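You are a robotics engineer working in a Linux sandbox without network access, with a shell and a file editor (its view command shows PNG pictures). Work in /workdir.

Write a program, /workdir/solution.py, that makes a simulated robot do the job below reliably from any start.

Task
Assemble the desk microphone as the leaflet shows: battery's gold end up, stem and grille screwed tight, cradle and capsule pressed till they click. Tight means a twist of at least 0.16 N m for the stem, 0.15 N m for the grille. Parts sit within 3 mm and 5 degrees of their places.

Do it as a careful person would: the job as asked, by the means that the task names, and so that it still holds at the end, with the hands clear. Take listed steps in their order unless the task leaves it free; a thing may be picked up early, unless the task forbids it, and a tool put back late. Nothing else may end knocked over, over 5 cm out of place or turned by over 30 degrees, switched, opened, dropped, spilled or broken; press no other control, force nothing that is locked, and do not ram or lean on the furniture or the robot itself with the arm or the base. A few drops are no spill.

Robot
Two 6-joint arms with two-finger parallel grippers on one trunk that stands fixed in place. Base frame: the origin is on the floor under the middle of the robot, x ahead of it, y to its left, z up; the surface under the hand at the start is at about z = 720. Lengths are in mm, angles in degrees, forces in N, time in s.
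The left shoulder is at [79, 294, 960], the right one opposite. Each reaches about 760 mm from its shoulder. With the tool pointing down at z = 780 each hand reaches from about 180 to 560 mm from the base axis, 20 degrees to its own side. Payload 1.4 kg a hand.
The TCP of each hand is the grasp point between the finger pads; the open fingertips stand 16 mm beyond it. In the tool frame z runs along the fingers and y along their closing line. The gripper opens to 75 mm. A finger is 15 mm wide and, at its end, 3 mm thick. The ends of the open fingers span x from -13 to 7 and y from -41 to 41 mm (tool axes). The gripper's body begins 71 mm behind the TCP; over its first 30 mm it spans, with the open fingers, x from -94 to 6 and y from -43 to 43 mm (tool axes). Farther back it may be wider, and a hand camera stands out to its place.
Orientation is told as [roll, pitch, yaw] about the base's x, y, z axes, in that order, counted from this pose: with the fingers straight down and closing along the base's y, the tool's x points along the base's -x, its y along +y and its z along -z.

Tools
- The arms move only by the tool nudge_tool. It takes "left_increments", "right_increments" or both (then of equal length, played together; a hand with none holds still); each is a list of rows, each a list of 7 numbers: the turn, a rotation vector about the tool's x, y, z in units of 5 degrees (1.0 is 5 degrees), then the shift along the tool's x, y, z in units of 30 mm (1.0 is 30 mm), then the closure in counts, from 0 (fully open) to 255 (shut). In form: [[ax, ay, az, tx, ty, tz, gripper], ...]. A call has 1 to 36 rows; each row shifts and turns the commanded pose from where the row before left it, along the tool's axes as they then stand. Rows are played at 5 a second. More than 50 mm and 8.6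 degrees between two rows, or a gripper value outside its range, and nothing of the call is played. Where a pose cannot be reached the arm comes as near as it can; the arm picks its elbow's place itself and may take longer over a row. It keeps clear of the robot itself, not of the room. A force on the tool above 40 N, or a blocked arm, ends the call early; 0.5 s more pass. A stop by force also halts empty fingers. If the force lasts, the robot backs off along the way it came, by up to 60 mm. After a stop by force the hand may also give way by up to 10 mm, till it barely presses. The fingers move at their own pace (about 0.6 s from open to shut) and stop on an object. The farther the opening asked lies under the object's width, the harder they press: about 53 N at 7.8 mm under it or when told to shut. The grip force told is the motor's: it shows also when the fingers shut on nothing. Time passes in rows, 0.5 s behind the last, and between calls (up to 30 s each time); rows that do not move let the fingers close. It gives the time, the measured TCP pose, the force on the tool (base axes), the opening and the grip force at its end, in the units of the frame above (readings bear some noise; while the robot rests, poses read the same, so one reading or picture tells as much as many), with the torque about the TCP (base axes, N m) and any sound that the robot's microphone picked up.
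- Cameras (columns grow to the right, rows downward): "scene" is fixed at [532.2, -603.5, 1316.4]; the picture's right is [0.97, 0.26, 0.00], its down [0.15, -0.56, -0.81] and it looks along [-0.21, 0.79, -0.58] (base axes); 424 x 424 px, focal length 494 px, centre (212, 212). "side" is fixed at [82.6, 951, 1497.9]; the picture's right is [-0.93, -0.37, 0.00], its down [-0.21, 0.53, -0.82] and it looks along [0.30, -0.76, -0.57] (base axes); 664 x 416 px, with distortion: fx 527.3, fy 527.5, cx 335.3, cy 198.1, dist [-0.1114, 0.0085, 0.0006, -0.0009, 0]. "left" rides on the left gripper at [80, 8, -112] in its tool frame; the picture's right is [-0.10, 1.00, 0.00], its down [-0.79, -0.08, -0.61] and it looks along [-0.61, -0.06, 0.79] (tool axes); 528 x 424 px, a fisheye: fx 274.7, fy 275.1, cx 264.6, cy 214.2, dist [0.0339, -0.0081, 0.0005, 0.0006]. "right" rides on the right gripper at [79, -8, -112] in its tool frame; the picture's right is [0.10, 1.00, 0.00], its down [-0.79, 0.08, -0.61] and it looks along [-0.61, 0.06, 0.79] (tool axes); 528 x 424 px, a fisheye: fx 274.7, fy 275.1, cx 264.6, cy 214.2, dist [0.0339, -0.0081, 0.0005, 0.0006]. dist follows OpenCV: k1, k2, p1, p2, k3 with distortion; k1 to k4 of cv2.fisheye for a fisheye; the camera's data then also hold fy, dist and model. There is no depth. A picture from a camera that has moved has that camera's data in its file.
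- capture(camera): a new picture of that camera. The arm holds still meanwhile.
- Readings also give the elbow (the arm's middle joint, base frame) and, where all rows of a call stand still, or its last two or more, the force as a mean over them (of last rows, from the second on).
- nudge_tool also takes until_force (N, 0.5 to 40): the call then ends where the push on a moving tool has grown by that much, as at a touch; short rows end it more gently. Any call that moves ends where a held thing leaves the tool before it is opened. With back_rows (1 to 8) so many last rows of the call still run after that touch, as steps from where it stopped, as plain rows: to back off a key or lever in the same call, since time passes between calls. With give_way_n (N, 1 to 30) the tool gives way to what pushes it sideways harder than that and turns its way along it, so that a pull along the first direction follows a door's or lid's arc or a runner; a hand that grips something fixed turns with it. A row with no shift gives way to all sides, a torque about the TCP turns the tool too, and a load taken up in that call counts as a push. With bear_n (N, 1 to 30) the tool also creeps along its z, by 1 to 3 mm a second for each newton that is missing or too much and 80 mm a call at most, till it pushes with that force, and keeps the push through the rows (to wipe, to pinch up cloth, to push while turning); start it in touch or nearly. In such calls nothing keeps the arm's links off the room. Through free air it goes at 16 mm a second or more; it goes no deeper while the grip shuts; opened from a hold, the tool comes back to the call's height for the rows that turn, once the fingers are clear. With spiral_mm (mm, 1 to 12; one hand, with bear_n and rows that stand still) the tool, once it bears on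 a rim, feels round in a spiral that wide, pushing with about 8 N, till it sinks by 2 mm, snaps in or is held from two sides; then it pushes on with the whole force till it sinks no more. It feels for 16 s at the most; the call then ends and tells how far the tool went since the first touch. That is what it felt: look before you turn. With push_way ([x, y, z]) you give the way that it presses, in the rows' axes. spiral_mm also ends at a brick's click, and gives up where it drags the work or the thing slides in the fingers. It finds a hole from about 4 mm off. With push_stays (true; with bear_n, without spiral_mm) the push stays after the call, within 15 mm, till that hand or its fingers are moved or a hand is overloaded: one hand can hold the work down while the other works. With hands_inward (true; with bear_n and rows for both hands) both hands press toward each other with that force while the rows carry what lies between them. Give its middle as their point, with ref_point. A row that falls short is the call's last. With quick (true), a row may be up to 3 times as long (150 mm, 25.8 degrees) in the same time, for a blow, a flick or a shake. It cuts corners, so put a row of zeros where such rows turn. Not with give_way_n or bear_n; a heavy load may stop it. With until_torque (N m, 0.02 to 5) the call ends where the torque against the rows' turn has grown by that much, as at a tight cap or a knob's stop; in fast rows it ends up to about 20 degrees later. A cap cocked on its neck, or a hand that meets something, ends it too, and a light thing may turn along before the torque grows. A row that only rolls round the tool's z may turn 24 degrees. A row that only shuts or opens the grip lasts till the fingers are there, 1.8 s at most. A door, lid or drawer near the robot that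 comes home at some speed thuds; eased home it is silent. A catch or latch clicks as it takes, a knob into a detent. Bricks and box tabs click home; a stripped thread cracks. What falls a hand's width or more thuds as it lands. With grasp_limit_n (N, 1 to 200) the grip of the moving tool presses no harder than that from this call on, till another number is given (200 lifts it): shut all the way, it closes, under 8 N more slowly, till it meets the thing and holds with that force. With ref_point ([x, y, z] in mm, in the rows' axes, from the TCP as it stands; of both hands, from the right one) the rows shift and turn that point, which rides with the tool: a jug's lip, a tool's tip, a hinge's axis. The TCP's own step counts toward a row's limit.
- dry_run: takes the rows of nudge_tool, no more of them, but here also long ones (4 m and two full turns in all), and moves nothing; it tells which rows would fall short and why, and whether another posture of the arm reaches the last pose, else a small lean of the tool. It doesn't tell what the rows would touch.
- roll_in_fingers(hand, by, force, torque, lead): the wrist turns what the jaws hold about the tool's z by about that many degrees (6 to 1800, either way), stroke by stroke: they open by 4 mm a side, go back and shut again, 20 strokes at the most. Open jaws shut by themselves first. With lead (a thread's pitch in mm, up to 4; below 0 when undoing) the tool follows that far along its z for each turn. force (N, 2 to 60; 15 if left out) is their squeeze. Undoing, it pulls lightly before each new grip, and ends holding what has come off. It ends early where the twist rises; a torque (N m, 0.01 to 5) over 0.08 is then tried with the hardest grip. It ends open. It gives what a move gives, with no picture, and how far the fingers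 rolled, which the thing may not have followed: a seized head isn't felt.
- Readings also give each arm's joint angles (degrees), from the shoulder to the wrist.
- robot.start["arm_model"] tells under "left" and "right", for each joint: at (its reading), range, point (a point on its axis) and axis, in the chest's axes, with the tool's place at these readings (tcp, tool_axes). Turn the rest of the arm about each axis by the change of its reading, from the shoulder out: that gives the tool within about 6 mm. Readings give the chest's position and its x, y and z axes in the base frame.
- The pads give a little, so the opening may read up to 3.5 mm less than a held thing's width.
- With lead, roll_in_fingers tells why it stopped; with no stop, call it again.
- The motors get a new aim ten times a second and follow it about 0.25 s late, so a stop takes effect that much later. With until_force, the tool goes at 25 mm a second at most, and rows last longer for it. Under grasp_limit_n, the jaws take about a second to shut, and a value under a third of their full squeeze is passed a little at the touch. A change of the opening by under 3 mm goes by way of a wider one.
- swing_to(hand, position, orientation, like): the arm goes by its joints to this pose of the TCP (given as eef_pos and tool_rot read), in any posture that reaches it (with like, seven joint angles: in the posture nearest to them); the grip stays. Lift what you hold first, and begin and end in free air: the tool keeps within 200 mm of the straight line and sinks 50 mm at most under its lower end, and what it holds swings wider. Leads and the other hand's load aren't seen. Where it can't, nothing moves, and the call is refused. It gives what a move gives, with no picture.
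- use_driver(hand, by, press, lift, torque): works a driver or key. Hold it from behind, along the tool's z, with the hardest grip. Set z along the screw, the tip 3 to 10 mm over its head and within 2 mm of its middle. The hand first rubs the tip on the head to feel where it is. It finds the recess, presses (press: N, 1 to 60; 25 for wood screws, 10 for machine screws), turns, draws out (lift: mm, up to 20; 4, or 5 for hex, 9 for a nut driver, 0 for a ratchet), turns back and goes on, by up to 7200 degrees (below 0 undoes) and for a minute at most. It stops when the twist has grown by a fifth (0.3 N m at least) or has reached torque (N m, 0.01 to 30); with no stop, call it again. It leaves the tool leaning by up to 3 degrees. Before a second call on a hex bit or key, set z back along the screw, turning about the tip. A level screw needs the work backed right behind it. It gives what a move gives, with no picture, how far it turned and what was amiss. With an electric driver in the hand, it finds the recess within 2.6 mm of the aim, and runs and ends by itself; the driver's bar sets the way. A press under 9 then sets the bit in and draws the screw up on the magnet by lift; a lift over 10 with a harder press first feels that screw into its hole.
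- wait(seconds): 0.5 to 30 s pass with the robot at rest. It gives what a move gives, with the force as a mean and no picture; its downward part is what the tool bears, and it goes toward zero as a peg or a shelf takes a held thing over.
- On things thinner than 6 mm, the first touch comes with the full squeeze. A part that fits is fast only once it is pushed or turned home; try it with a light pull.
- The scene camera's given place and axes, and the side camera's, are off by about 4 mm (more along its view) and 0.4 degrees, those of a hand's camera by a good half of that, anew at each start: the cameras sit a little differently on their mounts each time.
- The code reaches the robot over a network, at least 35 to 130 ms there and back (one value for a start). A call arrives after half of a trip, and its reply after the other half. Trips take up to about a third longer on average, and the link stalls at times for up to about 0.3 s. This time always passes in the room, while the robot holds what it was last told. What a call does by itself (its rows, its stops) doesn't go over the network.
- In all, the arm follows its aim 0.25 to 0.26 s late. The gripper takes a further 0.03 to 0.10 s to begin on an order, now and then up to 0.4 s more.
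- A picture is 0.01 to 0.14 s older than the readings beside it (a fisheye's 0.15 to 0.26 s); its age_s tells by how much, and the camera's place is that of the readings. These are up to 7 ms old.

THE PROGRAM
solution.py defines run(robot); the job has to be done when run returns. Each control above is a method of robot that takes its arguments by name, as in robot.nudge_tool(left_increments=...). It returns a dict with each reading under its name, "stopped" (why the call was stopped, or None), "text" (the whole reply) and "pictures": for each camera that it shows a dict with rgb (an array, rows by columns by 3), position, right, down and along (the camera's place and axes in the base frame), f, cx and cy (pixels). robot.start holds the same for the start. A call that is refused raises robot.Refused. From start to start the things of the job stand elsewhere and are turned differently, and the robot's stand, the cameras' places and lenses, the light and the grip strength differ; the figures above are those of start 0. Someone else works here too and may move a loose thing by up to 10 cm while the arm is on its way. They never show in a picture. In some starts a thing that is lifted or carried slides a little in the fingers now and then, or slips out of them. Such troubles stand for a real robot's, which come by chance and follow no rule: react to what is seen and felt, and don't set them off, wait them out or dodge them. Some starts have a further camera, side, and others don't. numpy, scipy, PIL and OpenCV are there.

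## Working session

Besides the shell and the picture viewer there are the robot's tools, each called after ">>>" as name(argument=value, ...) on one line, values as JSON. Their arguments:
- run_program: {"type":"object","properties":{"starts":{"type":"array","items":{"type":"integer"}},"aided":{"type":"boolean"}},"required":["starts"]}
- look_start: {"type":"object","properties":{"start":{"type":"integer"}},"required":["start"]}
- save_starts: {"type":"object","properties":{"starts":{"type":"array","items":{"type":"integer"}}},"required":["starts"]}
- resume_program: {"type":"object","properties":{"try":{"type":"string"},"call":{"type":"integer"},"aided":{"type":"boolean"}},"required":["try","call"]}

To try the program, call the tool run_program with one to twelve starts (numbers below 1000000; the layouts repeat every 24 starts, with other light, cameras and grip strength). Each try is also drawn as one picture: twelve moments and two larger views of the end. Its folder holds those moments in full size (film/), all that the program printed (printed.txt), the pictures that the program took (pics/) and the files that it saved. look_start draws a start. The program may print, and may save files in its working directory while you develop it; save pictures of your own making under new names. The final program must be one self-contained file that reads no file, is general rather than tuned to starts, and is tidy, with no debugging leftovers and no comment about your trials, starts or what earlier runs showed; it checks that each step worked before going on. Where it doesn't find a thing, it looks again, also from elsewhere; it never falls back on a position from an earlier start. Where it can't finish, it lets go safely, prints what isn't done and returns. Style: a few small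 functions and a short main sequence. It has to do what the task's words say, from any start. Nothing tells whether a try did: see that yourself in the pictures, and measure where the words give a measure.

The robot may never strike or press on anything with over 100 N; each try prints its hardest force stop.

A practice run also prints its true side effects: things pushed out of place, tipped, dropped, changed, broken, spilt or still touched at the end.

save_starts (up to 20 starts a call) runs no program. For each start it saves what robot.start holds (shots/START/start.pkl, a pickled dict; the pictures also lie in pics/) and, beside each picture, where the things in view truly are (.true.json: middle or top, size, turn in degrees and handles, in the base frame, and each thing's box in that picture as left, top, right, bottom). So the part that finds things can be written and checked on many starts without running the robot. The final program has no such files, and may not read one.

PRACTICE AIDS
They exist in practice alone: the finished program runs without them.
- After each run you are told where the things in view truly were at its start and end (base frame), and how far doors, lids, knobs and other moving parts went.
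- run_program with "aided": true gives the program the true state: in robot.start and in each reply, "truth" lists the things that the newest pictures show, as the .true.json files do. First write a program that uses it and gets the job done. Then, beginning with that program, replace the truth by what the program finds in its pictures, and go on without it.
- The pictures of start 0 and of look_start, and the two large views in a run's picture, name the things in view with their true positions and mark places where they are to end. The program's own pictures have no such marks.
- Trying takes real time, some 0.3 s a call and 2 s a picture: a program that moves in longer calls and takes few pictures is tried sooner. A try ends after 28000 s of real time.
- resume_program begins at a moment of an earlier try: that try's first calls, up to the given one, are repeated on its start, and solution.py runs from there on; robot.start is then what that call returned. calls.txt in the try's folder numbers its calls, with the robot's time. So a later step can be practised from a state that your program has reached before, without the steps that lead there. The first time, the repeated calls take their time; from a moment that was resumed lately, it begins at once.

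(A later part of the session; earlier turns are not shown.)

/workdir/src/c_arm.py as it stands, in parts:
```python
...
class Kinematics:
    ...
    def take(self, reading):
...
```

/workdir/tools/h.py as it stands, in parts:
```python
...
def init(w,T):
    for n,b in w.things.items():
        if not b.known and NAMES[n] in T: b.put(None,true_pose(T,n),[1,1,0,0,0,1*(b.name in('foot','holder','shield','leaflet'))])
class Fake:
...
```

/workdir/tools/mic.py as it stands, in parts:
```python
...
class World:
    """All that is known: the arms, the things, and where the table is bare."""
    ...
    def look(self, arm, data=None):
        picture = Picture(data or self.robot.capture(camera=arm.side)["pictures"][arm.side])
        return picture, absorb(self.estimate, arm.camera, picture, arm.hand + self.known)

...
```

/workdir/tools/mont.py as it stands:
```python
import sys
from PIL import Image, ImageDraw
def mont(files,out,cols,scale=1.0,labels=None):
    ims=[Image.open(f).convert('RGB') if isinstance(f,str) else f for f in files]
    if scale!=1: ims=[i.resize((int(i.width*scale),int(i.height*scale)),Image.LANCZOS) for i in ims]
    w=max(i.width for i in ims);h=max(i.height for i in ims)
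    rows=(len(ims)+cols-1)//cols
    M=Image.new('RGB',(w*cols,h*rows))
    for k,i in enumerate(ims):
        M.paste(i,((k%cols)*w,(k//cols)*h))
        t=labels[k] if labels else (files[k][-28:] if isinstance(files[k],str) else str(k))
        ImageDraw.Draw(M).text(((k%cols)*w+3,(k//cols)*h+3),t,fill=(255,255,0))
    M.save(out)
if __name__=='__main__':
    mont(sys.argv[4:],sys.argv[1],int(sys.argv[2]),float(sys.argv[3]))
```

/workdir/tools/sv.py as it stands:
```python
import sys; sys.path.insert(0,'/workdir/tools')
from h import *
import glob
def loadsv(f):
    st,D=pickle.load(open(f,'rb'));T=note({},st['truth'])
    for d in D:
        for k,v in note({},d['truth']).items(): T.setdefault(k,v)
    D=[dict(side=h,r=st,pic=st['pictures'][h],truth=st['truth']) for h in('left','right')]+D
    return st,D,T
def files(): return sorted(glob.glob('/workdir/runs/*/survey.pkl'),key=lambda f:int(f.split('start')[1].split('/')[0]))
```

>>> run_program(starts=[37,38,39,40,41,42,43,44,45,46,47], aided=true)

```text
start 37: the program ran to its end; ended at 30 s after 11 calls; force stops 0; side effects: none; picture: runs/027_start37/film.png
truly, at the start (base frame, mm): cast foot middle [379.0, -112.0, 735.0], turned 101.0 degrees; microphone body middle [439.0, -252.0, 755.0], turned 84.0 degrees; battery middle [403.0, 133.0, 745.0], turned 83.0 degrees; foam sleeve middle [262.0, -66.0, 736.0], turned 140.0 degrees; pop shield middle [450.0, 91.0, 812.0], turned -90.0 degrees; stem middle [316.0, 133.0, 744.0], turned 98.0 degrees; shock cradle middle [571.0, 216.0, 740.0], turned -179.0 degrees; capsule middle [364.0, -16.0, 736.0], turned -90.0 degrees; grille middle [491.0, -162.0, 743.0], turned 169.0 degrees; thumb nut middle [311.0, 460.0, 733.0],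 turned -90.0 degrees; camera bracket middle [350.0, 327.0, 725.0], turned -94.0 degrees; leaflet middle [597.0, -56.0, 867.0], turned -90.0 degrees; lock pin middle [464.0, 385.0, 727.0], turned -90.0 degrees; lock pin middle [464.0, 330.0, 727.0], turned -90.0 degrees; spacer plate middle [321.0, 700.0, 726.0], turned -87.0 degrees; gripper body middle [403.0, 700.0, 753.0], turned -92.0 degrees
truly, at the end (base frame, mm): cast foot middle [379.0, -112.0, 735.0], turned 101.0 degrees; microphone body middle [439.0, -252.0, 755.0], turned 84.0 degrees; battery middle [403.0, 133.0, 745.0], turned 83.0 degrees; foam sleeve middle [262.0, -66.0, 736.0], turned 140.0 degrees; pop shield middle [450.0, 91.0, 812.0], turned -90.0 degrees; stem middle [316.0, 133.0, 744.0], turned 98.0 degrees; shock cradle middle [571.0, 216.0, 740.0], turned -179.0 degrees; capsule middle [364.0, -16.0, 736.0], turned -90.0 degrees; grille middle [491.0, -162.0, 743.0], turned 169.0 degrees; leaflet middle [597.0, -56.0, 867.0], turned -90.0 degrees; thumb nut middle [311.0, 460.0, 733.0], turned -90.0 degrees; camera bracket middle [350.0, 327.0, 725.0], turned -94.0 degrees; lock pin middle [464.0, 385.0, 727.0], turned -90.0 degrees; lock pin middle [464.0, 330.0, 727.0], turned -90.0 degrees; link plug middle [460.0, 265.0, 740.0], turned -90.0 degrees; spacer plate middle [321.0, 700.0, 726.0], turned -87.0 degrees

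start 38: the program ran to its end; ended at 31 s after 11 calls; force stops 0; side effects: none; picture: runs/027_start38/film.png
truly, at the start (base frame, mm): cast foot middle [264.0, 19.0, 735.0], turned 93.0 degrees; microphone body middle [218.0, -212.0, 755.0], turned 150.0 degrees; battery middle [332.0, -161.0, 745.0], turned -168.0 degrees; foam sleeve middle [413.0, -223.0, 736.0], turned -168.0 degrees; pop shield middle [350.0, 141.0, 812.0], turned -90.0 degrees; stem middle [205.0, -101.0, 744.0], turned -130.0 degrees; shock cradle middle [275.0, 234.0, 740.0], turned 69.0 degrees; capsule middle [268.0, 113.0, 736.0], turned -67.0 degrees; grille middle [400.0, 87.0, 743.0], turned 19.0 degrees; leaflet middle [519.0, 10.0, 867.0], turned -90.0 degrees; link plug middle [360.0, 315.0, 740.0], turned -90.0 degrees; camera bracket middle [250.0, 377.0, 725.0], turned -94.0 degrees; lock pin middle [364.0, 380.0, 727.0], turned -90.0 degrees; lock pin middle [364.0, 435.0, 727.0], turned -90.0 degrees; thumb nut middle [211.0, 510.0, 733.0], turned -90.0 degrees
truly, at the end (base frame, mm): cast foot middle [264.0, 19.0, 735.0], turned 93.0 degrees; microphone body middle [218.0, -212.0, 755.0], turned 150.0 degrees; battery middle [332.0, -161.0, 745.0], turned -168.0 degrees; foam sleeve middle [413.0, -223.0, 736.0], turned -168.0 degrees; pop shield middle [350.0, 141.0, 812.0], turned -90.0 degrees; stem middle [205.0, -101.0, 744.0], turned -130.0 degrees; shock cradle middle [275.0, 234.0, 740.0], turned 69.0 degrees; capsule middle [268.0, 113.0, 736.0], turned -67.0 degrees; grille middle [400.0, 87.0, 743.0], turned 19.0 degrees; leaflet middle [519.0, 10.0, 867.0], turned -90.0 degrees; camera bracket middle [250.0, 377.0, 725.0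], turned -94.0 degrees; thumb nut middle [211.0, 510.0, 733.0], turned -90.0 degrees; lock pin middle [364.0, 380.0, 727.0], turned -90.0 degrees; lock pin middle [364.0, 435.0, 727.0], turned -90.0 degrees; link plug middle [360.0, 315.0, 740.0], turned -90.0 degrees; leaflet middle [519.0, 560.0, 867.0], turned -90.0 degrees

start 39: the program ran to its end; ended at 26 s after 11 calls; force stops 0; side effects: none; picture: runs/027_start39/film.png
truly, at the start (base frame, mm): cast foot middle [509.0, 60.0, 735.0], turned -90.0 degrees; microphone body middle [432.0, -202.0, 755.0], turned 59.0 degrees; battery middle [384.0, 253.0, 745.0], turned 87.0 degrees; foam sleeve middle [467.0, 193.0, 736.0], turned -13.0 degrees; pop shield middle [550.0, 191.0, 812.0], turned -90.0 degrees; stem middle [656.0, 283.0, 744.0], turned -117.0 degrees; shock cradle middle [442.0, 275.0, 740.0], turned -83.0 degrees; capsule middle [406.0, 37.0, 736.0], turned -121.0 degrees; grille middle [438.0, -45.0, 743.0], turned 32.0 degrees; camera bracket middle [450.0, 427.0, 725.0], turned -94.0 degrees; link plug middle [560.0, 365.0, 740.0], turned -90.0 degrees; lock pin middle [564.0, 430.0, 727.0], turned -90.0 degrees; thumb nut middle [411.0, 560.0, 733.0], turned -90.0 degrees; lock pin middle [564.0, 485.0, 727.0], turned -90.0 degrees; leaflet middle [690.0, 9.0, 867.0], turned -98.0 degrees
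truly, at the end (base frame, mm): cast foot middle [509.0, 60.0, 735.0], turned -90.0 degrees; microphone body middle [432.0, -202.0, 755.0], turned 59.0 degrees; battery middle [384.0, 253.0, 745.0], turned 87.0 degrees; foam sleeve middle [467.0, 193.0, 736.0], turned -13.0 degrees; pop shield middle [550.0, 191.0, 812.0], turned -90.0 degrees; stem middle [656.0, 283.0, 744.0], turned -117.0 degrees; shock cradle middle [442.0, 275.0, 740.0], turned -83.0 degrees; capsule middle [406.0, 37.0, 736.0], turned -121.0 degrees; grille middle [438.0, -45.0, 743.0], turned 32.0 degrees; leaflet middle [690.0, 9.0, 867.0], turned -98.0 degrees; thumb nut middle [411.0, 560.0, 733.0], turned -90.0 degrees; camera bracket middle [450.0, 427.0, 725.0], turned -94.0 degrees; link plug middle [560.0, 365.0, 740.0], turned -90.0 degrees; lock pin middle [564.0, 430.0, 727.0], turned -90.0 degrees; lock pin middle [564.0, 485.0, 727.0], turned -90.0 degrees

start 40: the program ran to its end; ended at 34 s after 11 calls; force stops 0; side effects: none; picture: runs/027_start40/film.png
truly, at the start (base frame, mm): cast foot middle [412.0, -198.0, 735.0], turned 58.0 degrees; microphone body middle [555.0, -151.0, 755.0], turned 65.0 degrees; battery middle [424.0, 213.0, 745.0], turned 107.0 degrees; foam sleeve middle [345.0, 46.0, 736.0], turned 177.0 degrees; pop shield middle [500.0, 91.0, 812.0], turned -90.0 degrees; stem middle [400.0, -27.0, 744.0], turned -89.0 degrees; shock cradle middle [385.0, 137.0, 740.0], turned -63.0 degrees; capsule middle [495.0, 13.0, 736.0], turned 110.0 degrees; grille middle [541.0, -269.0, 743.0], turned 42.0 degrees; camera bracket middle [400.0, 327.0, 725.0], turned -94.0 degrees; link plug middle [510.0, 265.0, 740.0],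 turned -90.0 degrees; lock pin middle [514.0, 330.0, 727.0], turned -90.0 degrees; lock pin middle [514.0, 385.0, 727.0], turned -90.0 degrees; thumb nut middle [361.0, 460.0, 733.0], turned -90.0 degrees; leaflet middle [670.0, -24.0, 867.0], turned -91.0 degrees
truly, at the end (base frame, mm): cast foot middle [412.0, -198.0, 735.0], turned 58.0 degrees; microphone body middle [555.0, -151.0, 755.0], turned 65.0 degrees; battery middle [424.0, 213.0, 745.0], turned 107.0 degrees; foam sleeve middle [345.0, 46.0, 736.0], turned 177.0 degrees; pop shield middle [500.0, 91.0, 812.0], turned -90.0 degrees; stem middle [400.0, -27.0, 744.0], turned -89.0 degrees; shock cradle middle [385.0, 137.0, 740.0], turned -63.0 degrees; capsule middle [495.0, 13.0, 736.0], turned 110.0 degrees; grille middle [541.0, -269.0, 743.0], turned 42.0 degrees; leaflet middle [670.0, -24.0, 867.0], turned -91.0 degrees; thumb nut middle [361.0, 460.0, 733.0], turned -90.0 degrees; camera bracket middle [400.0, 327.0, 725.0], turned -94.0 degrees; lock pin middle [514.0, 385.0, 727.0], turned -90.0 degrees; lock pin middle [514.0, 330.0, 727.0], turned -90.0 degrees; link plug middle [510.0, 265.0, 740.0], turned -90.0 degrees; spacer plate middle [371.0, 700.0, 726.0], turned -87.0 degrees

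start 41: the program ran to its end; ended at 34 s after 11 calls; force stops 0; side effects: none; picture: runs/027_start41/film.png
truly, at the start (base frame, mm): cast foot middle [558.0, 77.0, 735.0], turned 10.0 degrees; microphone body middle [467.0, -76.0, 755.0], turned 159.0 degrees; battery middle [470.0, 70.0, 745.0], turned -4.0 degrees; foam sleeve middle [418.0, 17.0, 736.0], turned 68.0 degrees; pop shield middle [550.0, 191.0, 812.0], turned -90.0 degrees; stem middle [499.0, 183.0, 744.0], turned 56.0 degrees; shock cradle middle [429.0, 209.0, 740.0], turned -155.0 degrees; capsule middle [553.0, -97.0, 736.0], turned -91.0 degrees; grille middle [464.0, -160.0, 743.0], turned 85.0 degrees; camera bracket middle [450.0, 427.0, 725.0], turned -94.0 degrees; link plug middle [560.0, 365.0, 740.0], turned -90.0 degrees; lock pin middle [564.0, 430.0, 727.0], turned -90.0 degrees; lock pin middle [564.0, 485.0, 727.0], turned -90.0 degrees; thumb nut middle [411.0, 560.0, 733.0], turned -90.0 degrees; leaflet middle [711.0, 49.0, 867.0], turned -90.0 degrees
truly, at the end (base frame, mm): cast foot middle [558.0, 77.0, 735.0], turned 10.0 degrees; microphone body middle [467.0, -76.0, 755.0], turned 159.0 degrees; battery middle [470.0, 70.0, 745.0], turned -4.0 degrees; foam sleeve middle [418.0, 17.0, 736.0], turned 68.0 degrees; pop shield middle [550.0, 191.0, 812.0], turned -90.0 degrees; stem middle [499.0, 183.0, 744.0], turned 56.0 degrees; shock cradle middle [429.0, 209.0, 740.0], turned -155.0 degrees; capsule middle [553.0, -97.0, 736.0], turned -91.0 degrees; grille middle [464.0, -160.0, 743.0], turned 85.0 degrees; leaflet middle [711.0, 49.0, 867.0], turned -90.0 degrees; thumb nut middle [411.0, 560.0, 733.0], turned -90.0 degrees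; camera bracket middle [450.0, 427.0, 725.0], turned -94.0 degrees; link plug middle [560.0, 365.0, 740.0], turned -90.0 degrees; lock pin middle [564.0, 430.0, 727.0], turned -90.0 degrees; lock pin middle [564.0, 485.0, 727.0], turned -90.0 degrees

start 42: the program ran to its end; ended at 26 s after 11 calls; force stops 0; side effects: none; picture: runs/027_start42/film.png
truly, at the start (base frame, mm): cast foot middle [408.0, -40.0, 735.0], turned -90.0 degrees; microphone body middle [405.0, -207.0, 755.0], turned -33.0 degrees; battery middle [373.0, 48.0, 745.0], turned 100.0 degrees; foam sleeve middle [500.0, -261.0, 736.0], turned -59.0 degrees; pop shield middle [450.0, 91.0, 812.0], turned -90.0 degrees; stem middle [413.0, 81.0, 744.0], turned 20.0 degrees; shock cradle middle [369.0, 153.0, 740.0], turned 139.0 degrees; capsule middle [417.0, -271.0, 736.0], turned 157.0 degrees; grille middle [296.0, -241.0, 743.0], turned -27.0 degrees; link plug middle [460.0, 265.0, 740.0], turned -90.0 degrees; leaflet middle [619.0, -40.0, 867.0], turned -90.0 degrees; camera bracket middle [350.0, 327.0, 725.0], turned -94.0 degrees; lock pin middle [464.0, 330.0, 727.0], turned -90.0 degrees; lock pin middle [464.0, 385.0, 727.0], turned -90.0 degrees; thumb nut middle [311.0, 460.0, 733.0], turned -90.0 degrees
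truly, at the end (base frame, mm): cast foot middle [408.0, -40.0, 735.0], turned -90.0 degrees; microphone body middle [405.0, -207.0, 755.0], turned -33.0 degrees; battery middle [373.0, 48.0, 745.0], turned 100.0 degrees; foam sleeve middle [500.0, -261.0, 736.0], turned -59.0 degrees; pop shield middle [450.0, 91.0, 812.0], turned -90.0 degrees; stem middle [413.0, 81.0, 744.0], turned 20.0 degrees; shock cradle middle [369.0, 153.0, 740.0], turned 139.0 degrees; capsule middle [417.0, -271.0, 736.0], turned 157.0 degrees; grille middle [296.0, -241.0, 743.0], turned -27.0 degrees; leaflet middle [619.0, -40.0, 867.0], turned -90.0 degrees; thumb nut middle [311.0, 460.0, 733.0], turned -90.0 degrees; camera bracket middle [350.0, 327.0, 725.0], turned -94.0 degrees; lock pin middle [464.0, 385.0, 727.0], turned -90.0 degrees; lock pin middle [464.0, 330.0, 727.0], turned -90.0 degrees; link plug middle [460.0, 265.0, 740.0], turned -90.0 degrees; spacer plate middle [321.0, 700.0, 726.0], turned -87.0 degrees

start 43: the program ran to its end; ended at 26 s after 11 calls; force stops 0; side effects: none; picture: runs/027_start43/film.png
truly, at the start (base frame, mm): cast foot middle [467.0, -96.0, 735.0], turned -70.0 degrees; microphone body middle [352.0, -242.0, 755.0], turned 62.0 degrees; battery middle [528.0, 147.0, 745.0], turned -50.0 degrees; foam sleeve middle [447.0, -350.0, 736.0], turned 18.0 degrees; pop shield middle [450.0, 41.0, 812.0], turned -90.0 degrees; stem middle [319.0, -12.0, 744.0], turned 46.0 degrees; shock cradle middle [311.0, 98.0, 740.0], turned -120.0 degrees; capsule middle [330.0, -132.0, 736.0], turned -173.0 degrees; grille middle [502.0, -244.0, 743.0], turned 103.0 degrees; link plug middle [460.0, 215.0, 740.0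], turned -90.0 degrees; camera bracket middle [350.0, 277.0, 725.0], turned -94.0 degrees; leaflet middle [619.0, -90.0, 867.0], turned -90.0 degrees; lock pin middle [464.0, 280.0, 727.0], turned -90.0 degrees; lock pin middle [464.0, 335.0, 727.0], turned -90.0 degrees; thumb nut middle [311.0, 410.0, 733.0], turned -90.0 degrees
truly, at the end (base frame, mm): cast foot middle [467.0, -96.0, 735.0], turned -70.0 degrees; microphone body middle [352.0, -242.0, 755.0], turned 62.0 degrees; battery middle [528.0, 147.0, 745.0], turned -50.0 degrees; foam sleeve middle [447.0, -350.0, 736.0], turned 18.0 degrees; pop shield middle [450.0, 41.0, 812.0], turned -90.0 degrees; stem middle [319.0, -12.0, 744.0], turned 46.0 degrees; shock cradle middle [311.0, 98.0, 740.0], turned -120.0 degrees; capsule middle [330.0, -132.0, 736.0], turned -173.0 degrees; grille middle [502.0, -244.0, 743.0], turned 103.0 degrees; leaflet middle [619.0, -90.0, 867.0], turned -90.0 degrees; thumb nut middle [311.0, 410.0, 733.0], turned -90.0 degrees; camera bracket middle [350.0, 277.0, 725.0], turned -94.0 degrees; lock pin middle [464.0, 335.0, 727.0], turned -90.0 degrees; lock pin middle [464.0, 280.0, 727.0], turned -90.0 degrees; spacer plate middle [321.0, 650.0, 726.0], turned -87.0 degrees; link plug middle [460.0, 215.0, 740.0], turned -90.0 degrees

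start 44: the program ran to its end; ended at 32 s after 11 calls; force stops 0; side effects: none; picture: runs/027_start44/film.png
truly, at the start (base frame, mm): cast foot middle [441.0, 140.0, 735.0], turned 77.0 degrees; microphone body middle [497.0, -62.0, 755.0], turned -171.0 degrees; battery middle [483.0, 256.0, 745.0], turned -41.0 degrees; foam sleeve middle [404.0, -113.0, 736.0], turned 105.0 degrees; pop shield middle [550.0, 191.0, 812.0], turned -90.0 degrees; stem middle [597.0, 265.0, 744.0], turned -17.0 degrees; shock cradle middle [401.0, 260.0, 740.0], turned -101.0 degrees; capsule middle [506.0, -182.0, 736.0], turned -101.0 degrees; grille middle [573.0, -54.0, 743.0], turned -128.0 degrees; camera bracket middle [450.0, 427.0, 725.0], turned -94.0 degrees; link plug middle [560.0, 365.0, 740.0], turned -90.0 degrees; lock pin middle [564.0, 430.0, 727.0], turned -90.0 degrees; thumb nut middle [411.0, 560.0, 733.0], turned -90.0 degrees
truly, at the end (base frame, mm): cast foot middle [441.0, 140.0, 735.0], turned 77.0 degrees; microphone body middle [497.0, -62.0, 755.0], turned -171.0 degrees; battery middle [483.0, 256.0, 745.0], turned -41.0 degrees; foam sleeve middle [404.0, -113.0, 736.0], turned 105.0 degrees; pop shield middle [550.0, 191.0, 812.0], turned -90.0 degrees; stem middle [597.0, 265.0, 744.0], turned -17.0 degrees; shock cradle middle [401.0, 260.0, 740.0], turned -101.0 degrees; capsule middle [506.0, -182.0, 736.0], turned -101.0 degrees; grille middle [573.0, -54.0, 743.0], turned -128.0 degrees; leaflet middle [710.0, 25.0, 867.0], turned -91.0 degrees; thumb nut middle [411.0, 560.0, 733.0], turned -90.0 degrees; camera bracket middle [450.0, 427.0, 725.0], turned -94.0 degrees; link plug middle [560.0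, 365.0, 740.0], turned -90.0 degrees; lock pin middle [564.0, 430.0, 727.0], turned -90.0 degrees; lock pin middle [564.0, 485.0, 727.0], turned -90.0 degrees

start 45: the program ran to its end; ended at 32 s after 11 calls; force stops 0; side effects: none; picture: runs/027_start45/film.png
truly, at the start (base frame, mm): cast foot middle [406.0, -79.0, 735.0], turned -166.0 degrees; microphone body middle [518.0, -28.0, 755.0], turned -134.0 degrees; battery middle [326.0, 133.0, 745.0], turned -70.0 degrees; foam sleeve middle [360.0, 60.0, 736.0], turned -79.0 degrees; pop shield middle [450.0, 91.0, 812.0], turned -90.0 degrees; stem middle [307.0, -132.0, 744.0], turned -53.0 degrees; shock cradle middle [344.0, 195.0, 740.0], turned -64.0 degrees; capsule middle [512.0, -88.0, 736.0], turned 86.0 degrees; grille middle [445.0, -248.0, 743.0], turned -70.0 degrees; leaflet middle [625.0, -66.0, 867.0], turned -90.0 degrees; link plug middle [460.0, 265.0, 740.0], turned -90.0 degrees; camera bracket middle [350.0, 327.0, 725.0], turned -94.0 degrees; lock pin middle [464.0, 330.0, 727.0], turned -90.0 degrees; lock pin middle [464.0, 385.0, 727.0], turned -90.0 degrees
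truly, at the end (base frame, mm): cast foot middle [406.0, -79.0, 735.0], turned -166.0 degrees; microphone body middle [518.0, -28.0, 755.0], turned -134.0 degrees; battery middle [326.0, 133.0, 745.0], turned -70.0 degrees; foam sleeve middle [360.0, 60.0, 736.0], turned -79.0 degrees; pop shield middle [450.0, 91.0, 812.0], turned -90.0 degrees; stem middle [307.0, -132.0, 744.0], turned -53.0 degrees; shock cradle middle [344.0, 195.0, 740.0], turned -64.0 degrees; capsule middle [512.0, -88.0, 736.0], turned 86.0 degrees; grille middle [445.0, -248.0, 743.0], turned -70.0 degrees; leaflet middle [625.0, -66.0, 867.0], turned -90.0 degrees; thumb nut middle [311.0, 460.0, 733.0], turned -90.0 degrees; camera bracket middle [350.0, 327.0, 725.0], turned -94.0 degrees; lock pin middle [464.0, 385.0, 727.0], turned -90.0 degrees; lock pin middle [464.0, 330.0, 727.0], turned -90.0 degrees; link plug middle [460.0, 265.0, 740.0], turned -90.0 degrees; spacer plate middle [321.0, 700.0, 726.0], turned -87.0 degrees

start 46: the program ran to its end; ended at 30 s after 11 calls; force stops 0; side effects: none; picture: runs/027_start46/film.png
truly, at the start (base frame, mm): cast foot middle [458.0, -140.0, 735.0], turned -90.0 degrees; microphone body middle [356.0, -220.0, 755.0], turned 79.0 degrees; battery middle [535.0, -64.0, 745.0], turned 108.0 degrees; foam sleeve middle [397.0, -383.0, 736.0], turned -50.0 degrees; pop shield middle [500.0, -9.0, 812.0], turned -90.0 degrees; stem middle [376.0, -35.0, 744.0], turned 9.0 degrees; shock cradle middle [364.0, 73.0, 740.0], turned 61.0 degrees; capsule middle [322.0, -34.0, 736.0], turned 89.0 degrees; grille middle [512.0, -272.0, 743.0], turned 27.0 degrees; camera bracket middle [400.0, 227.0, 725.0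], turned -94.0 degrees; link plug middle [510.0, 165.0, 740.0], turned -90.0 degrees; leaflet middle [652.0, -90.0, 867.0], turned -90.0 degrees; lock pin middle [514.0, 230.0, 727.0], turned -90.0 degrees; thumb nut middle [361.0, 360.0, 733.0], turned -90.0 degrees; lock pin middle [514.0, 285.0, 727.0], turned -90.0 degrees
truly, at the end (base frame, mm): cast foot middle [458.0, -140.0, 735.0], turned -90.0 degrees; microphone body middle [356.0, -220.0, 755.0], turned 79.0 degrees; battery middle [535.0, -64.0, 745.0], turned 108.0 degrees; foam sleeve middle [397.0, -383.0, 736.0], turned -50.0 degrees; pop shield middle [500.0, -9.0, 812.0], turned -90.0 degrees; stem middle [376.0, -35.0, 744.0], turned 9.0 degrees; shock cradle middle [364.0, 73.0, 740.0], turned 61.0 degrees; capsule middle [322.0, -34.0, 736.0], turned 89.0 degrees; grille middle [512.0, -272.0, 743.0], turned 27.0 degrees; leaflet middle [652.0, -90.0, 867.0], turned -90.0 degrees; thumb nut middle [361.0, 360.0, 733.0], turned -90.0 degrees; spacer plate middle [371.0, 600.0, 726.0], turned -87.0 degrees; camera bracket middle [400.0, 227.0, 725.0], turned -94.0 degrees; link plug middle [510.0, 165.0, 740.0], turned -90.0 degrees; gripper body middle [453.0, 600.0, 753.0], turned -92.0 degrees; lock pin middle [514.0, 285.0, 727.0], turned -90.0 degrees

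start 47: the program ran to its end; ended at 38 s after 12 calls; force stops 0; side effects: none; picture: runs/027_start47/film.png
truly, at the start (base frame, mm): cast foot middle [367.0, 3.0, 735.0], turned 83.0 degrees; microphone body middle [319.0, 124.0, 755.0], turned -130.0 degrees; battery middle [298.0, -140.0, 745.0], turned -166.0 degrees; foam sleeve middle [250.0, -46.0, 736.0], turned 147.0 degrees; pop shield middle [400.0, 141.0, 812.0], turned -90.0 degrees; stem middle [253.0, -109.0, 744.0], turned -69.0 degrees; shock cradle middle [342.0, 223.0, 740.0], turned -11.0 degrees; capsule middle [478.0, 34.0, 736.0], turned 166.0 degrees; grille middle [370.0, -128.0, 743.0], turned 128.0 degrees; link plug middle [410.0, 315.0, 740.0], turned -90.0 degrees; leaflet middle [572.0, -52.0, 867.0], turned -91.0 degrees; camera bracket middle [300.0, 377.0, 725.0], turned -94.0 degrees; lock pin middle [414.0, 380.0, 727.0], turned -90.0 degrees; lock pin middle [414.0, 435.0, 727.0], turned -90.0 degrees; thumb nut middle [261.0, 510.0, 733.0], turned -90.0 degrees; leaflet middle [569.0, 560.0, 867.0], turned -90.0 degrees
truly, at the end (base frame, mm): cast foot middle [367.0, 3.0, 735.0], turned 83.0 degrees; microphone body middle [319.0, 124.0, 755.0], turned -130.0 degrees; battery middle [298.0, -140.0, 745.0], turned -166.0 degrees; foam sleeve middle [250.0, -46.0, 736.0], turned 147.0 degrees; pop shield middle [400.0, 141.0, 812.0], turned -90.0 degrees; stem middle [253.0, -109.0, 744.0], turned -69.0 degrees; shock cradle middle [342.0, 223.0, 740.0], turned -11.0 degrees; capsule middle [478.0, 34.0, 736.0], turned 166.0 degrees; grille middle [370.0, -128.0, 743.0], turned 128.0 degrees; leaflet middle [572.0, -52.0, 867.0], turned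 -91.0 degrees; thumb nut middle [261.0, 510.0, 733.0], turned -90.0 degrees; camera bracket middle [300.0, 377.0, 725.0], turned -94.0 degrees; lock pin middle [414.0, 380.0, 727.0], turned -90.0 degrees; lock pin middle [414.0, 435.0, 727.0], turned -90.0 degrees; link plug middle [410.0, 315.0, 740.0], turned -90.0 degrees; leaflet middle [569.0, 560.0, 867.0], turned -90.0 degrees
```

```bash
cd /workdir; cat runs/02[567]_*/printed.txt | head; python3 - <<'E'
import sys; sys.path.insert(0,'/workdir/tools')
from sv import *
from mont import mont
ims=[];out=[]
for f in files():
    st,D,T=loadsv(f);w=World(Fake(st));init(w,T);o=[]
    for i,d in enumerate(D):
        w.take(d['r']);a=w.arms[d['side']=='right'];pic,S=w.look(a,d['pic'])
        o.append((a.camera.pose,{n:(b.pose,S[b].seen if b in S else False) for n,b in w.things.items() if b.known},[b.pose for b in a.hand]))
        if i==2: ims.append(Image.fromarray(d['pic']['rgb']))
    out.append(o);print(f[-20:-11],[sum(s for p,s in x[1].values()) for x in o])
pickle.dump(out,open('view/svposes.pkl','wb'))
mont(ims,'view/a.png',6,.5)
E
```

```text
6_start24 [12, 10, 9, 9, 11, 12]
5_start25 [9, 10, 7, 8, 8, 10]
6_start26 [11, 7, 7, 8, 11, 9]
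6_start27 [12, 11, 5, 12, 11, 8]
6_start28 [11, 12, 11, 7, 10, 10]
6_start29 [12, 12, 12, 7, 6, 10]
6_start30 [11, 7, 6, 11, 11, 11]
6_start31 [10, 12, 9, 8, 11, 11]
6_start32 [9, 8, 7, 9, 11, 9]
6_start33 [11, 12, 11, 8, 6, 9]
6_start34 [11, 8, 6, 9, 11, 11]
6_start35 [11, 10, 7, 5, 11, 10]
6_start36 [10, 9, 6, 10, 10, 7]
7_start37 [9, 12, 10, 7, 10, 11]
7_start38 [12, 12, 10, 9, 8, 9]
7_start39 [11, 7, 10, 8, 7, 9]
7_start40 [11, 11, 10, 9, 6, 12]
7_start41 [10, 10, 10, 8, 7, 10]
7_start42 [12, 11, 11, 10, 10, 7]
7_start43 [12, 12, 10, 9, 10, 9]
7_start44 [11, 9, 6, 7, 7, 12]
7_start45 [11, 11, 9, 8, 6, 9]
7_start46 [12, 11, 9, 7, 10, 8]
7_start47 [12, 11, 10, 9, 6, 8]
```

View /workdir/view/a.png

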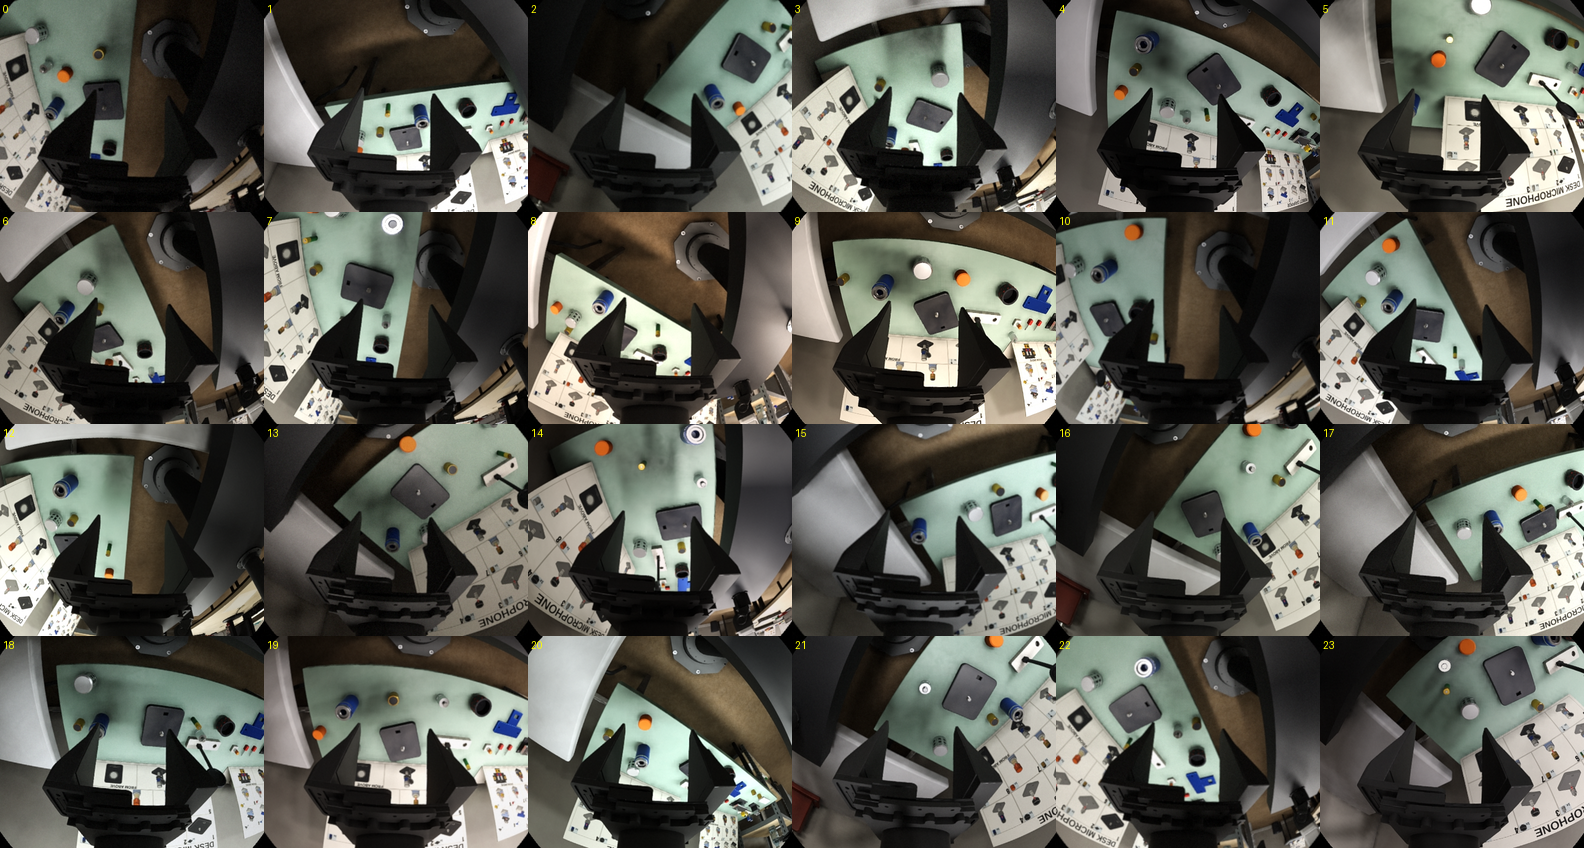

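```bash
cd /workdir; ls; ls src tools; wc -l src/*.py; cat src/a_geom.py
```

```text
pics
runs
shots
solution.py
src
src_old
start0
state_a.pkl
state_b.pkl
state_c.pkl
state_d.pkl
state_e.pkl
state_f.pkl
state_g.pkl
state_h.pkl
state_i.pkl
state_j.pkl
state_k.pkl
state_l.pkl
state_m.pkl
state_n.pkl
state_o.pkl
state_p.pkl
state_q.pkl
tools
view
src:
a_geom.py
b_vision.py
c_arm.py
d_move.py
f_world.py

tools:
__pycache__
ba.py
build.sh
dev.py
h.py
kin.py
last.sh
ld.py
m.py
mic.py
mic_old.py
mont.py
replay.py
summ.py
sv.py
t1.py
t10.py
t11.py
t12.py
t13.py
t14.py
t15.py
t16.py
t17.py
t2.py
t3.py
t4.py
t5.py
t6.py
t7.py
t8.py
t9.py
vis.py
  200 src/a_geom.py
  204 src/b_vision.py
  108 src/c_arm.py
  176 src/d_move.py
   51 src/f_world.py
  739 total
"""Assembles the desk microphone with two light arms and their hand cameras.

Lengths are in mm, angles in degrees, poses are 4x4 matrices in the base frame.
The arms' readings are some degrees off, so every picture is matched against edge models of the
parts, and a Kalman filter estimates the parts' poses and each arm's errors together.
"""
import itertools
from collections import namedtuple

import cv2
import numpy as np
from scipy.ndimage import distance_transform_edt
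from scipy.spatial import ConvexHull
from scipy.spatial.distance import cdist
from scipy.spatial.transform import Rotation

TABLE_Z = 720.0
X, Y, Z = np.eye(3)
RANDOM = np.random.default_rng(0)


class Trouble(Exception):
    """A step did not work."""


# ---------------------------------------------------------------------------------- poses

def frame(shift=(0, 0, 0), turn=(0, 0, 0)):
    """Pose(s) from shift(s) and rotation vector(s)."""
    shift, turn = np.broadcast_arrays(np.asarray(shift, float), np.asarray(turn, float))
    pose = np.zeros(shift.shape[:-1] + (4, 4))
    rotation = Rotation.from_rotvec(np.radians(turn).reshape(-1, 3))
    pose[..., :3, :3] = rotation.as_matrix().reshape(shift.shape + (3,))
    pose[..., :3, 3], pose[..., 3, 3] = shift, 1
    return pose


def spin(axis, angle):
    return frame(turn=np.multiply.outer(angle, axis))


def turn_of(pose):
    return Rotation.from_matrix(pose[..., :3, :3]).as_rotvec(degrees=True)


def carry(pose, points):
    """Points (n, 3) given in the frame of pose(s), in the frame that those are given in."""
    return points @ np.swapaxes(pose[..., :3, :3], -1, -2) + pose[..., None, :3, 3]


def inv(pose):
    return np.linalg.inv(pose)


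def norm(vectors):
    return np.linalg.norm(vectors, axis=-1)


def adjoint(pose):
    """Maps a small shift and turn along a pose's own axes to the same about the base's origin."""
    axes = pose[:3, :3]
    lever = np.radians(np.cross(pose[:3, 3], axes.T).T)
    return np.block([[axes, lever], [np.zeros((3, 3)), axes]])


def between(start, end, shares):
    """Poses on the straight way from start to end."""
    shares = np.asarray(shares, float)[:, None]
    poses = start @ frame(turn=shares * turn_of(inv(start) @ end))
    poses[:, :3, 3] += shares * (end[:3, 3] - start[:3, 3])
    return poses


def raised(pose, height):
    return frame(np.multiply.outer(height, Z)) @ pose


# --------------------------------------------------------------------------------- shapes

def ring(radius, z, centre=(0, 0), count=32):
    angles = np.linspace(0, 2 * np.pi, count, endpoint=False)
    return np.c_[radius * np.cos(angles) + centre[0], radius * np.sin(angles) + centre[1],
                 np.full(count, z)]


def lathe(*profile, centre=(0, 0)):
    return np.vstack([ring(radius, z, centre) for radius, z in profile])


def oblong(x0, x1, y0, y1, z, corner=0.0):
    """A level rectangle with rounded corners."""
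    arc = ring(corner, z, count=16) if corner else np.tile([0.0, 0, z], (16, 1))
    centres = [(x1 - corner, y1 - corner), (x0 + corner, y1 - corner),
               (x0 + corner, y0 + corner), (x1 - corner, y0 + corner)]
    return np.array([arc[(4 * k + j) % 16] + [*centres[k], 0] for k in range(4) for j in range(5)])


def box(x0, x1, y0, y1, z0, z1):
    return np.array(list(itertools.product((x0, x1), (y0, y1), (z0, z1))), float)


def along(start, end, spacing):
    """Rows of (point, direction) along a line."""
    length = norm(end - start)
    count = max(1, round(length / spacing))
    return [[*(start + (end - start) * (k + 0.5) / count), *((end - start) / length)]
            for k in range(count) if length > 0.1]


class Shape:
    """Convex solids, and closed lines on them that show as edges."""

    def __init__(self, solids, lines=(), sunk=(), spacing=3.0, outlined=True):
        self.solids = [np.array(solid, float) for solid in solids]
        self.planes, edges = [], []
        for solid in self.solids:
            hull = ConvexHull(solid)
            self.planes.append(np.unique(hull.equations.round(3), axis=0))
            for face, k in itertools.product(range(len(hull.simplices) * outlined), range(3)):
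                other = hull.neighbors[face, k]
                sides = hull.equations[[face, other], :3]
                if other > face and sides[0] @ sides[1] < 0.9999:
                    ends = solid[np.delete(hull.simplices[face], k)]
                    edges += [[*row, *sides.ravel(), 1.5] for row in along(*ends, spacing)]
        for depth, group in ((1.5, lines), (10, sunk)):
            for line in map(np.array, group):
                for ends in zip(line, np.roll(line, -1, axis=0)[:len(line) - (len(line) == 2)]):
                    edges += [[*row, *Z, *-Z, depth] for row in along(*ends, spacing)]
        self.edges = np.array(edges).reshape(-1, 13)
        self.height = max(solid[:, 2].max() for solid in self.solids)

    def edges_from(self, eye):
        """Points, directions and depths below the surface of the lines and the outline."""
        view = eye - self.edges[:, :3]
        one, other = ((view * self.edges[:, k:k + 3]).sum(1) for k in (6, 9))
        edges = self.edges[one * other < 0]
        return edges[:, :3], edges[:, 3:6], edges[:, 12]

    def hides(self, points, eye, depths, grown):
        """Whether the solids, grown by so much, stand between the eye and the points."""
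        view = eye - points
        starts = points + view * (depths / norm(view))[:, None]
        hidden = np.zeros(len(points), bool)
        for planes in self.planes:
            rate = view @ planes[:, :3].T + 1e-9
            crossing = (grown - planes[:, 3] - starts @ planes[:, :3].T) / rate
            enter = np.where(rate < 0, crossing, 0).max(1).clip(0)
            hidden |= enter < np.where(rate > 0, crossing, 1).min(1).clip(None, 1)
        return hidden

    def distance(self, points):
        """A lower bound on the points' distance from the solids."""
        result = np.full(points.shape[:-1], np.inf)
        for solid, planes in zip(self.solids, self.planes):
            gap = norm(np.maximum(0, np.maximum(solid.min(0) - points, points - solid.max(0))))
            near = gap < 40
            faces = (points[near] @ planes[:, :3].T + planes[:, 3]).max(-1)
            gap[near] = np.where(faces > 0, np.maximum(faces, gap[near]), faces)
            result = np.minimum(result, gap)
        return result


def finger(side):
    """A finger in the tool's frame, with its pad in the plane y = 0."""
    tip = [(-8, 0, 15.4), (5.3, 0, 15.4), (5.4, 2.1, 15.4), (-8, 2.1, 15.4)]
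    waist = [(-29, 0, -16.7), (7.6, 0, -16.7), (7.6, 6.1, -16.7), (-29, 6.1, -16.7)]
    root = [(-52, 0, -50), (7.9, 0, -50), (7.9, 19.8, -50), (-52, 19.8, -50)]
    lines = [[(-7.7, 0, 13.9), (-39.4, 0, -32)], [(5.44, 2.2, 14.24), (7.61, 6.12, -16.7)],
             [(7.61, 6.12, -16.7), (7.88, 19.79, -49.9)], [(-5.9, 0.23, 15), (-0.9, 0.35, 15.36)]]
    solids = [tip + waist, waist + root, box(-94, 11, 0, 23, -72, -50)]
    return Shape([np.array(solid) * (1, side, 1) for solid in solids],
                 [np.array(line) * (1, side, 1) for line in lines], outlined=False)


STUD, SOCKET, PLATE = 11.5, -46.5, 17.5       # on the foot: two places along its y, and its top
SHEET = np.array([(-210.4, -60.3, 4.7), (210.4, -60.3, 4.7), (210.4, 17.2, 295), (-210.4, 17.2, 295)])
DISC = [carry(frame((0, 0, 146), (90, 0, 0)), ring(30, z)) for z in (-3.8, 3.8)]
SHAPES = {
    "foot": Shape([np.vstack([oblong(-w, w, -w - 11.6, w + 11.6, z, 12)
                              for w, z in ((51, 0), (52, 1.5), (52, 15.8), (50.5, PLATE))]),
                   lathe((4.8, PLATE), (4.8, 29), (4, 30), centre=(0, STUD))],
                  [oblong(-6.6, 6.6, SOCKET - 4.6, SOCKET + 4.6, PLATE)], spacing=5),
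    "stem": Shape([lathe((13, 0), (13, 35.3), (12.4, 36)), lathe((5.9, 36), (5.9, 46.8), (4.8, 48))],
                  [ring(12.5, 36), ring(4.8, 48, count=12)]),
    "cradle": Shape([lathe((12, 0), (12, 12)), lathe((26.7, 12), (26.7, 40.7))], [ring(22.1, 41), ring(26.7, 40.7)]),
    "body": Shape([lathe((20, 0), (20.9, 1.3), (20.9, 59), (19.5, 61)), lathe((18.5, 61), (18.5, 70.9))],
                  [ring(13.65, 70.8), ring(18.4, 70.9)], sunk=[ring(7.5, 64, count=16)]),
    "battery": Shape([lathe((6.9, 0.4), (6.9, 48.7))], [ring(6.75, 48.7, count=16), ring(6.95, 33.6, count=16)]),
    "capsule": Shape([lathe((12.9, 0), (12.9, 30), (11, 32))], [ring(10.5, 32.1)]),
    "sleeve": Shape([lathe((17.4, 0), (17.4, 29.2), (15, 32))], [ring(17.4, 29.2)]),
    "grille": Shape([lathe((22, 0), (22, 43.4), (19, 47))], [ring(19, 47), ring(21.9, 43.4)]),
    "shield": Shape([box(-6, 6, -4, 4, 0, 24), box(-3.3, 3.3, -3.3, 3.3, 24, 117), np.vstack(DISC)],
                    spacing=4),
    "holder": Shape([np.vstack([oblong(-86, 38, -18, 18, z, 4) for z in (0, 16.2)])],
                    [oblong(-86, 38, -18, 18, 16.2, 4), ring(7.5, 16.2, (-66, 0), 16)], spacing=6),
    "leaflet": Shape([np.vstack([SHEET, oblong(-210, 210, -60, 60, 0)])], [SHEET], spacing=12,
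                     outlined=False),
}
FINGERS = {side: finger(side) for side in (-1, 1)}
PALM = Shape([box(-94, 8, -45, 45, -101, -58)], outlined=False)
```

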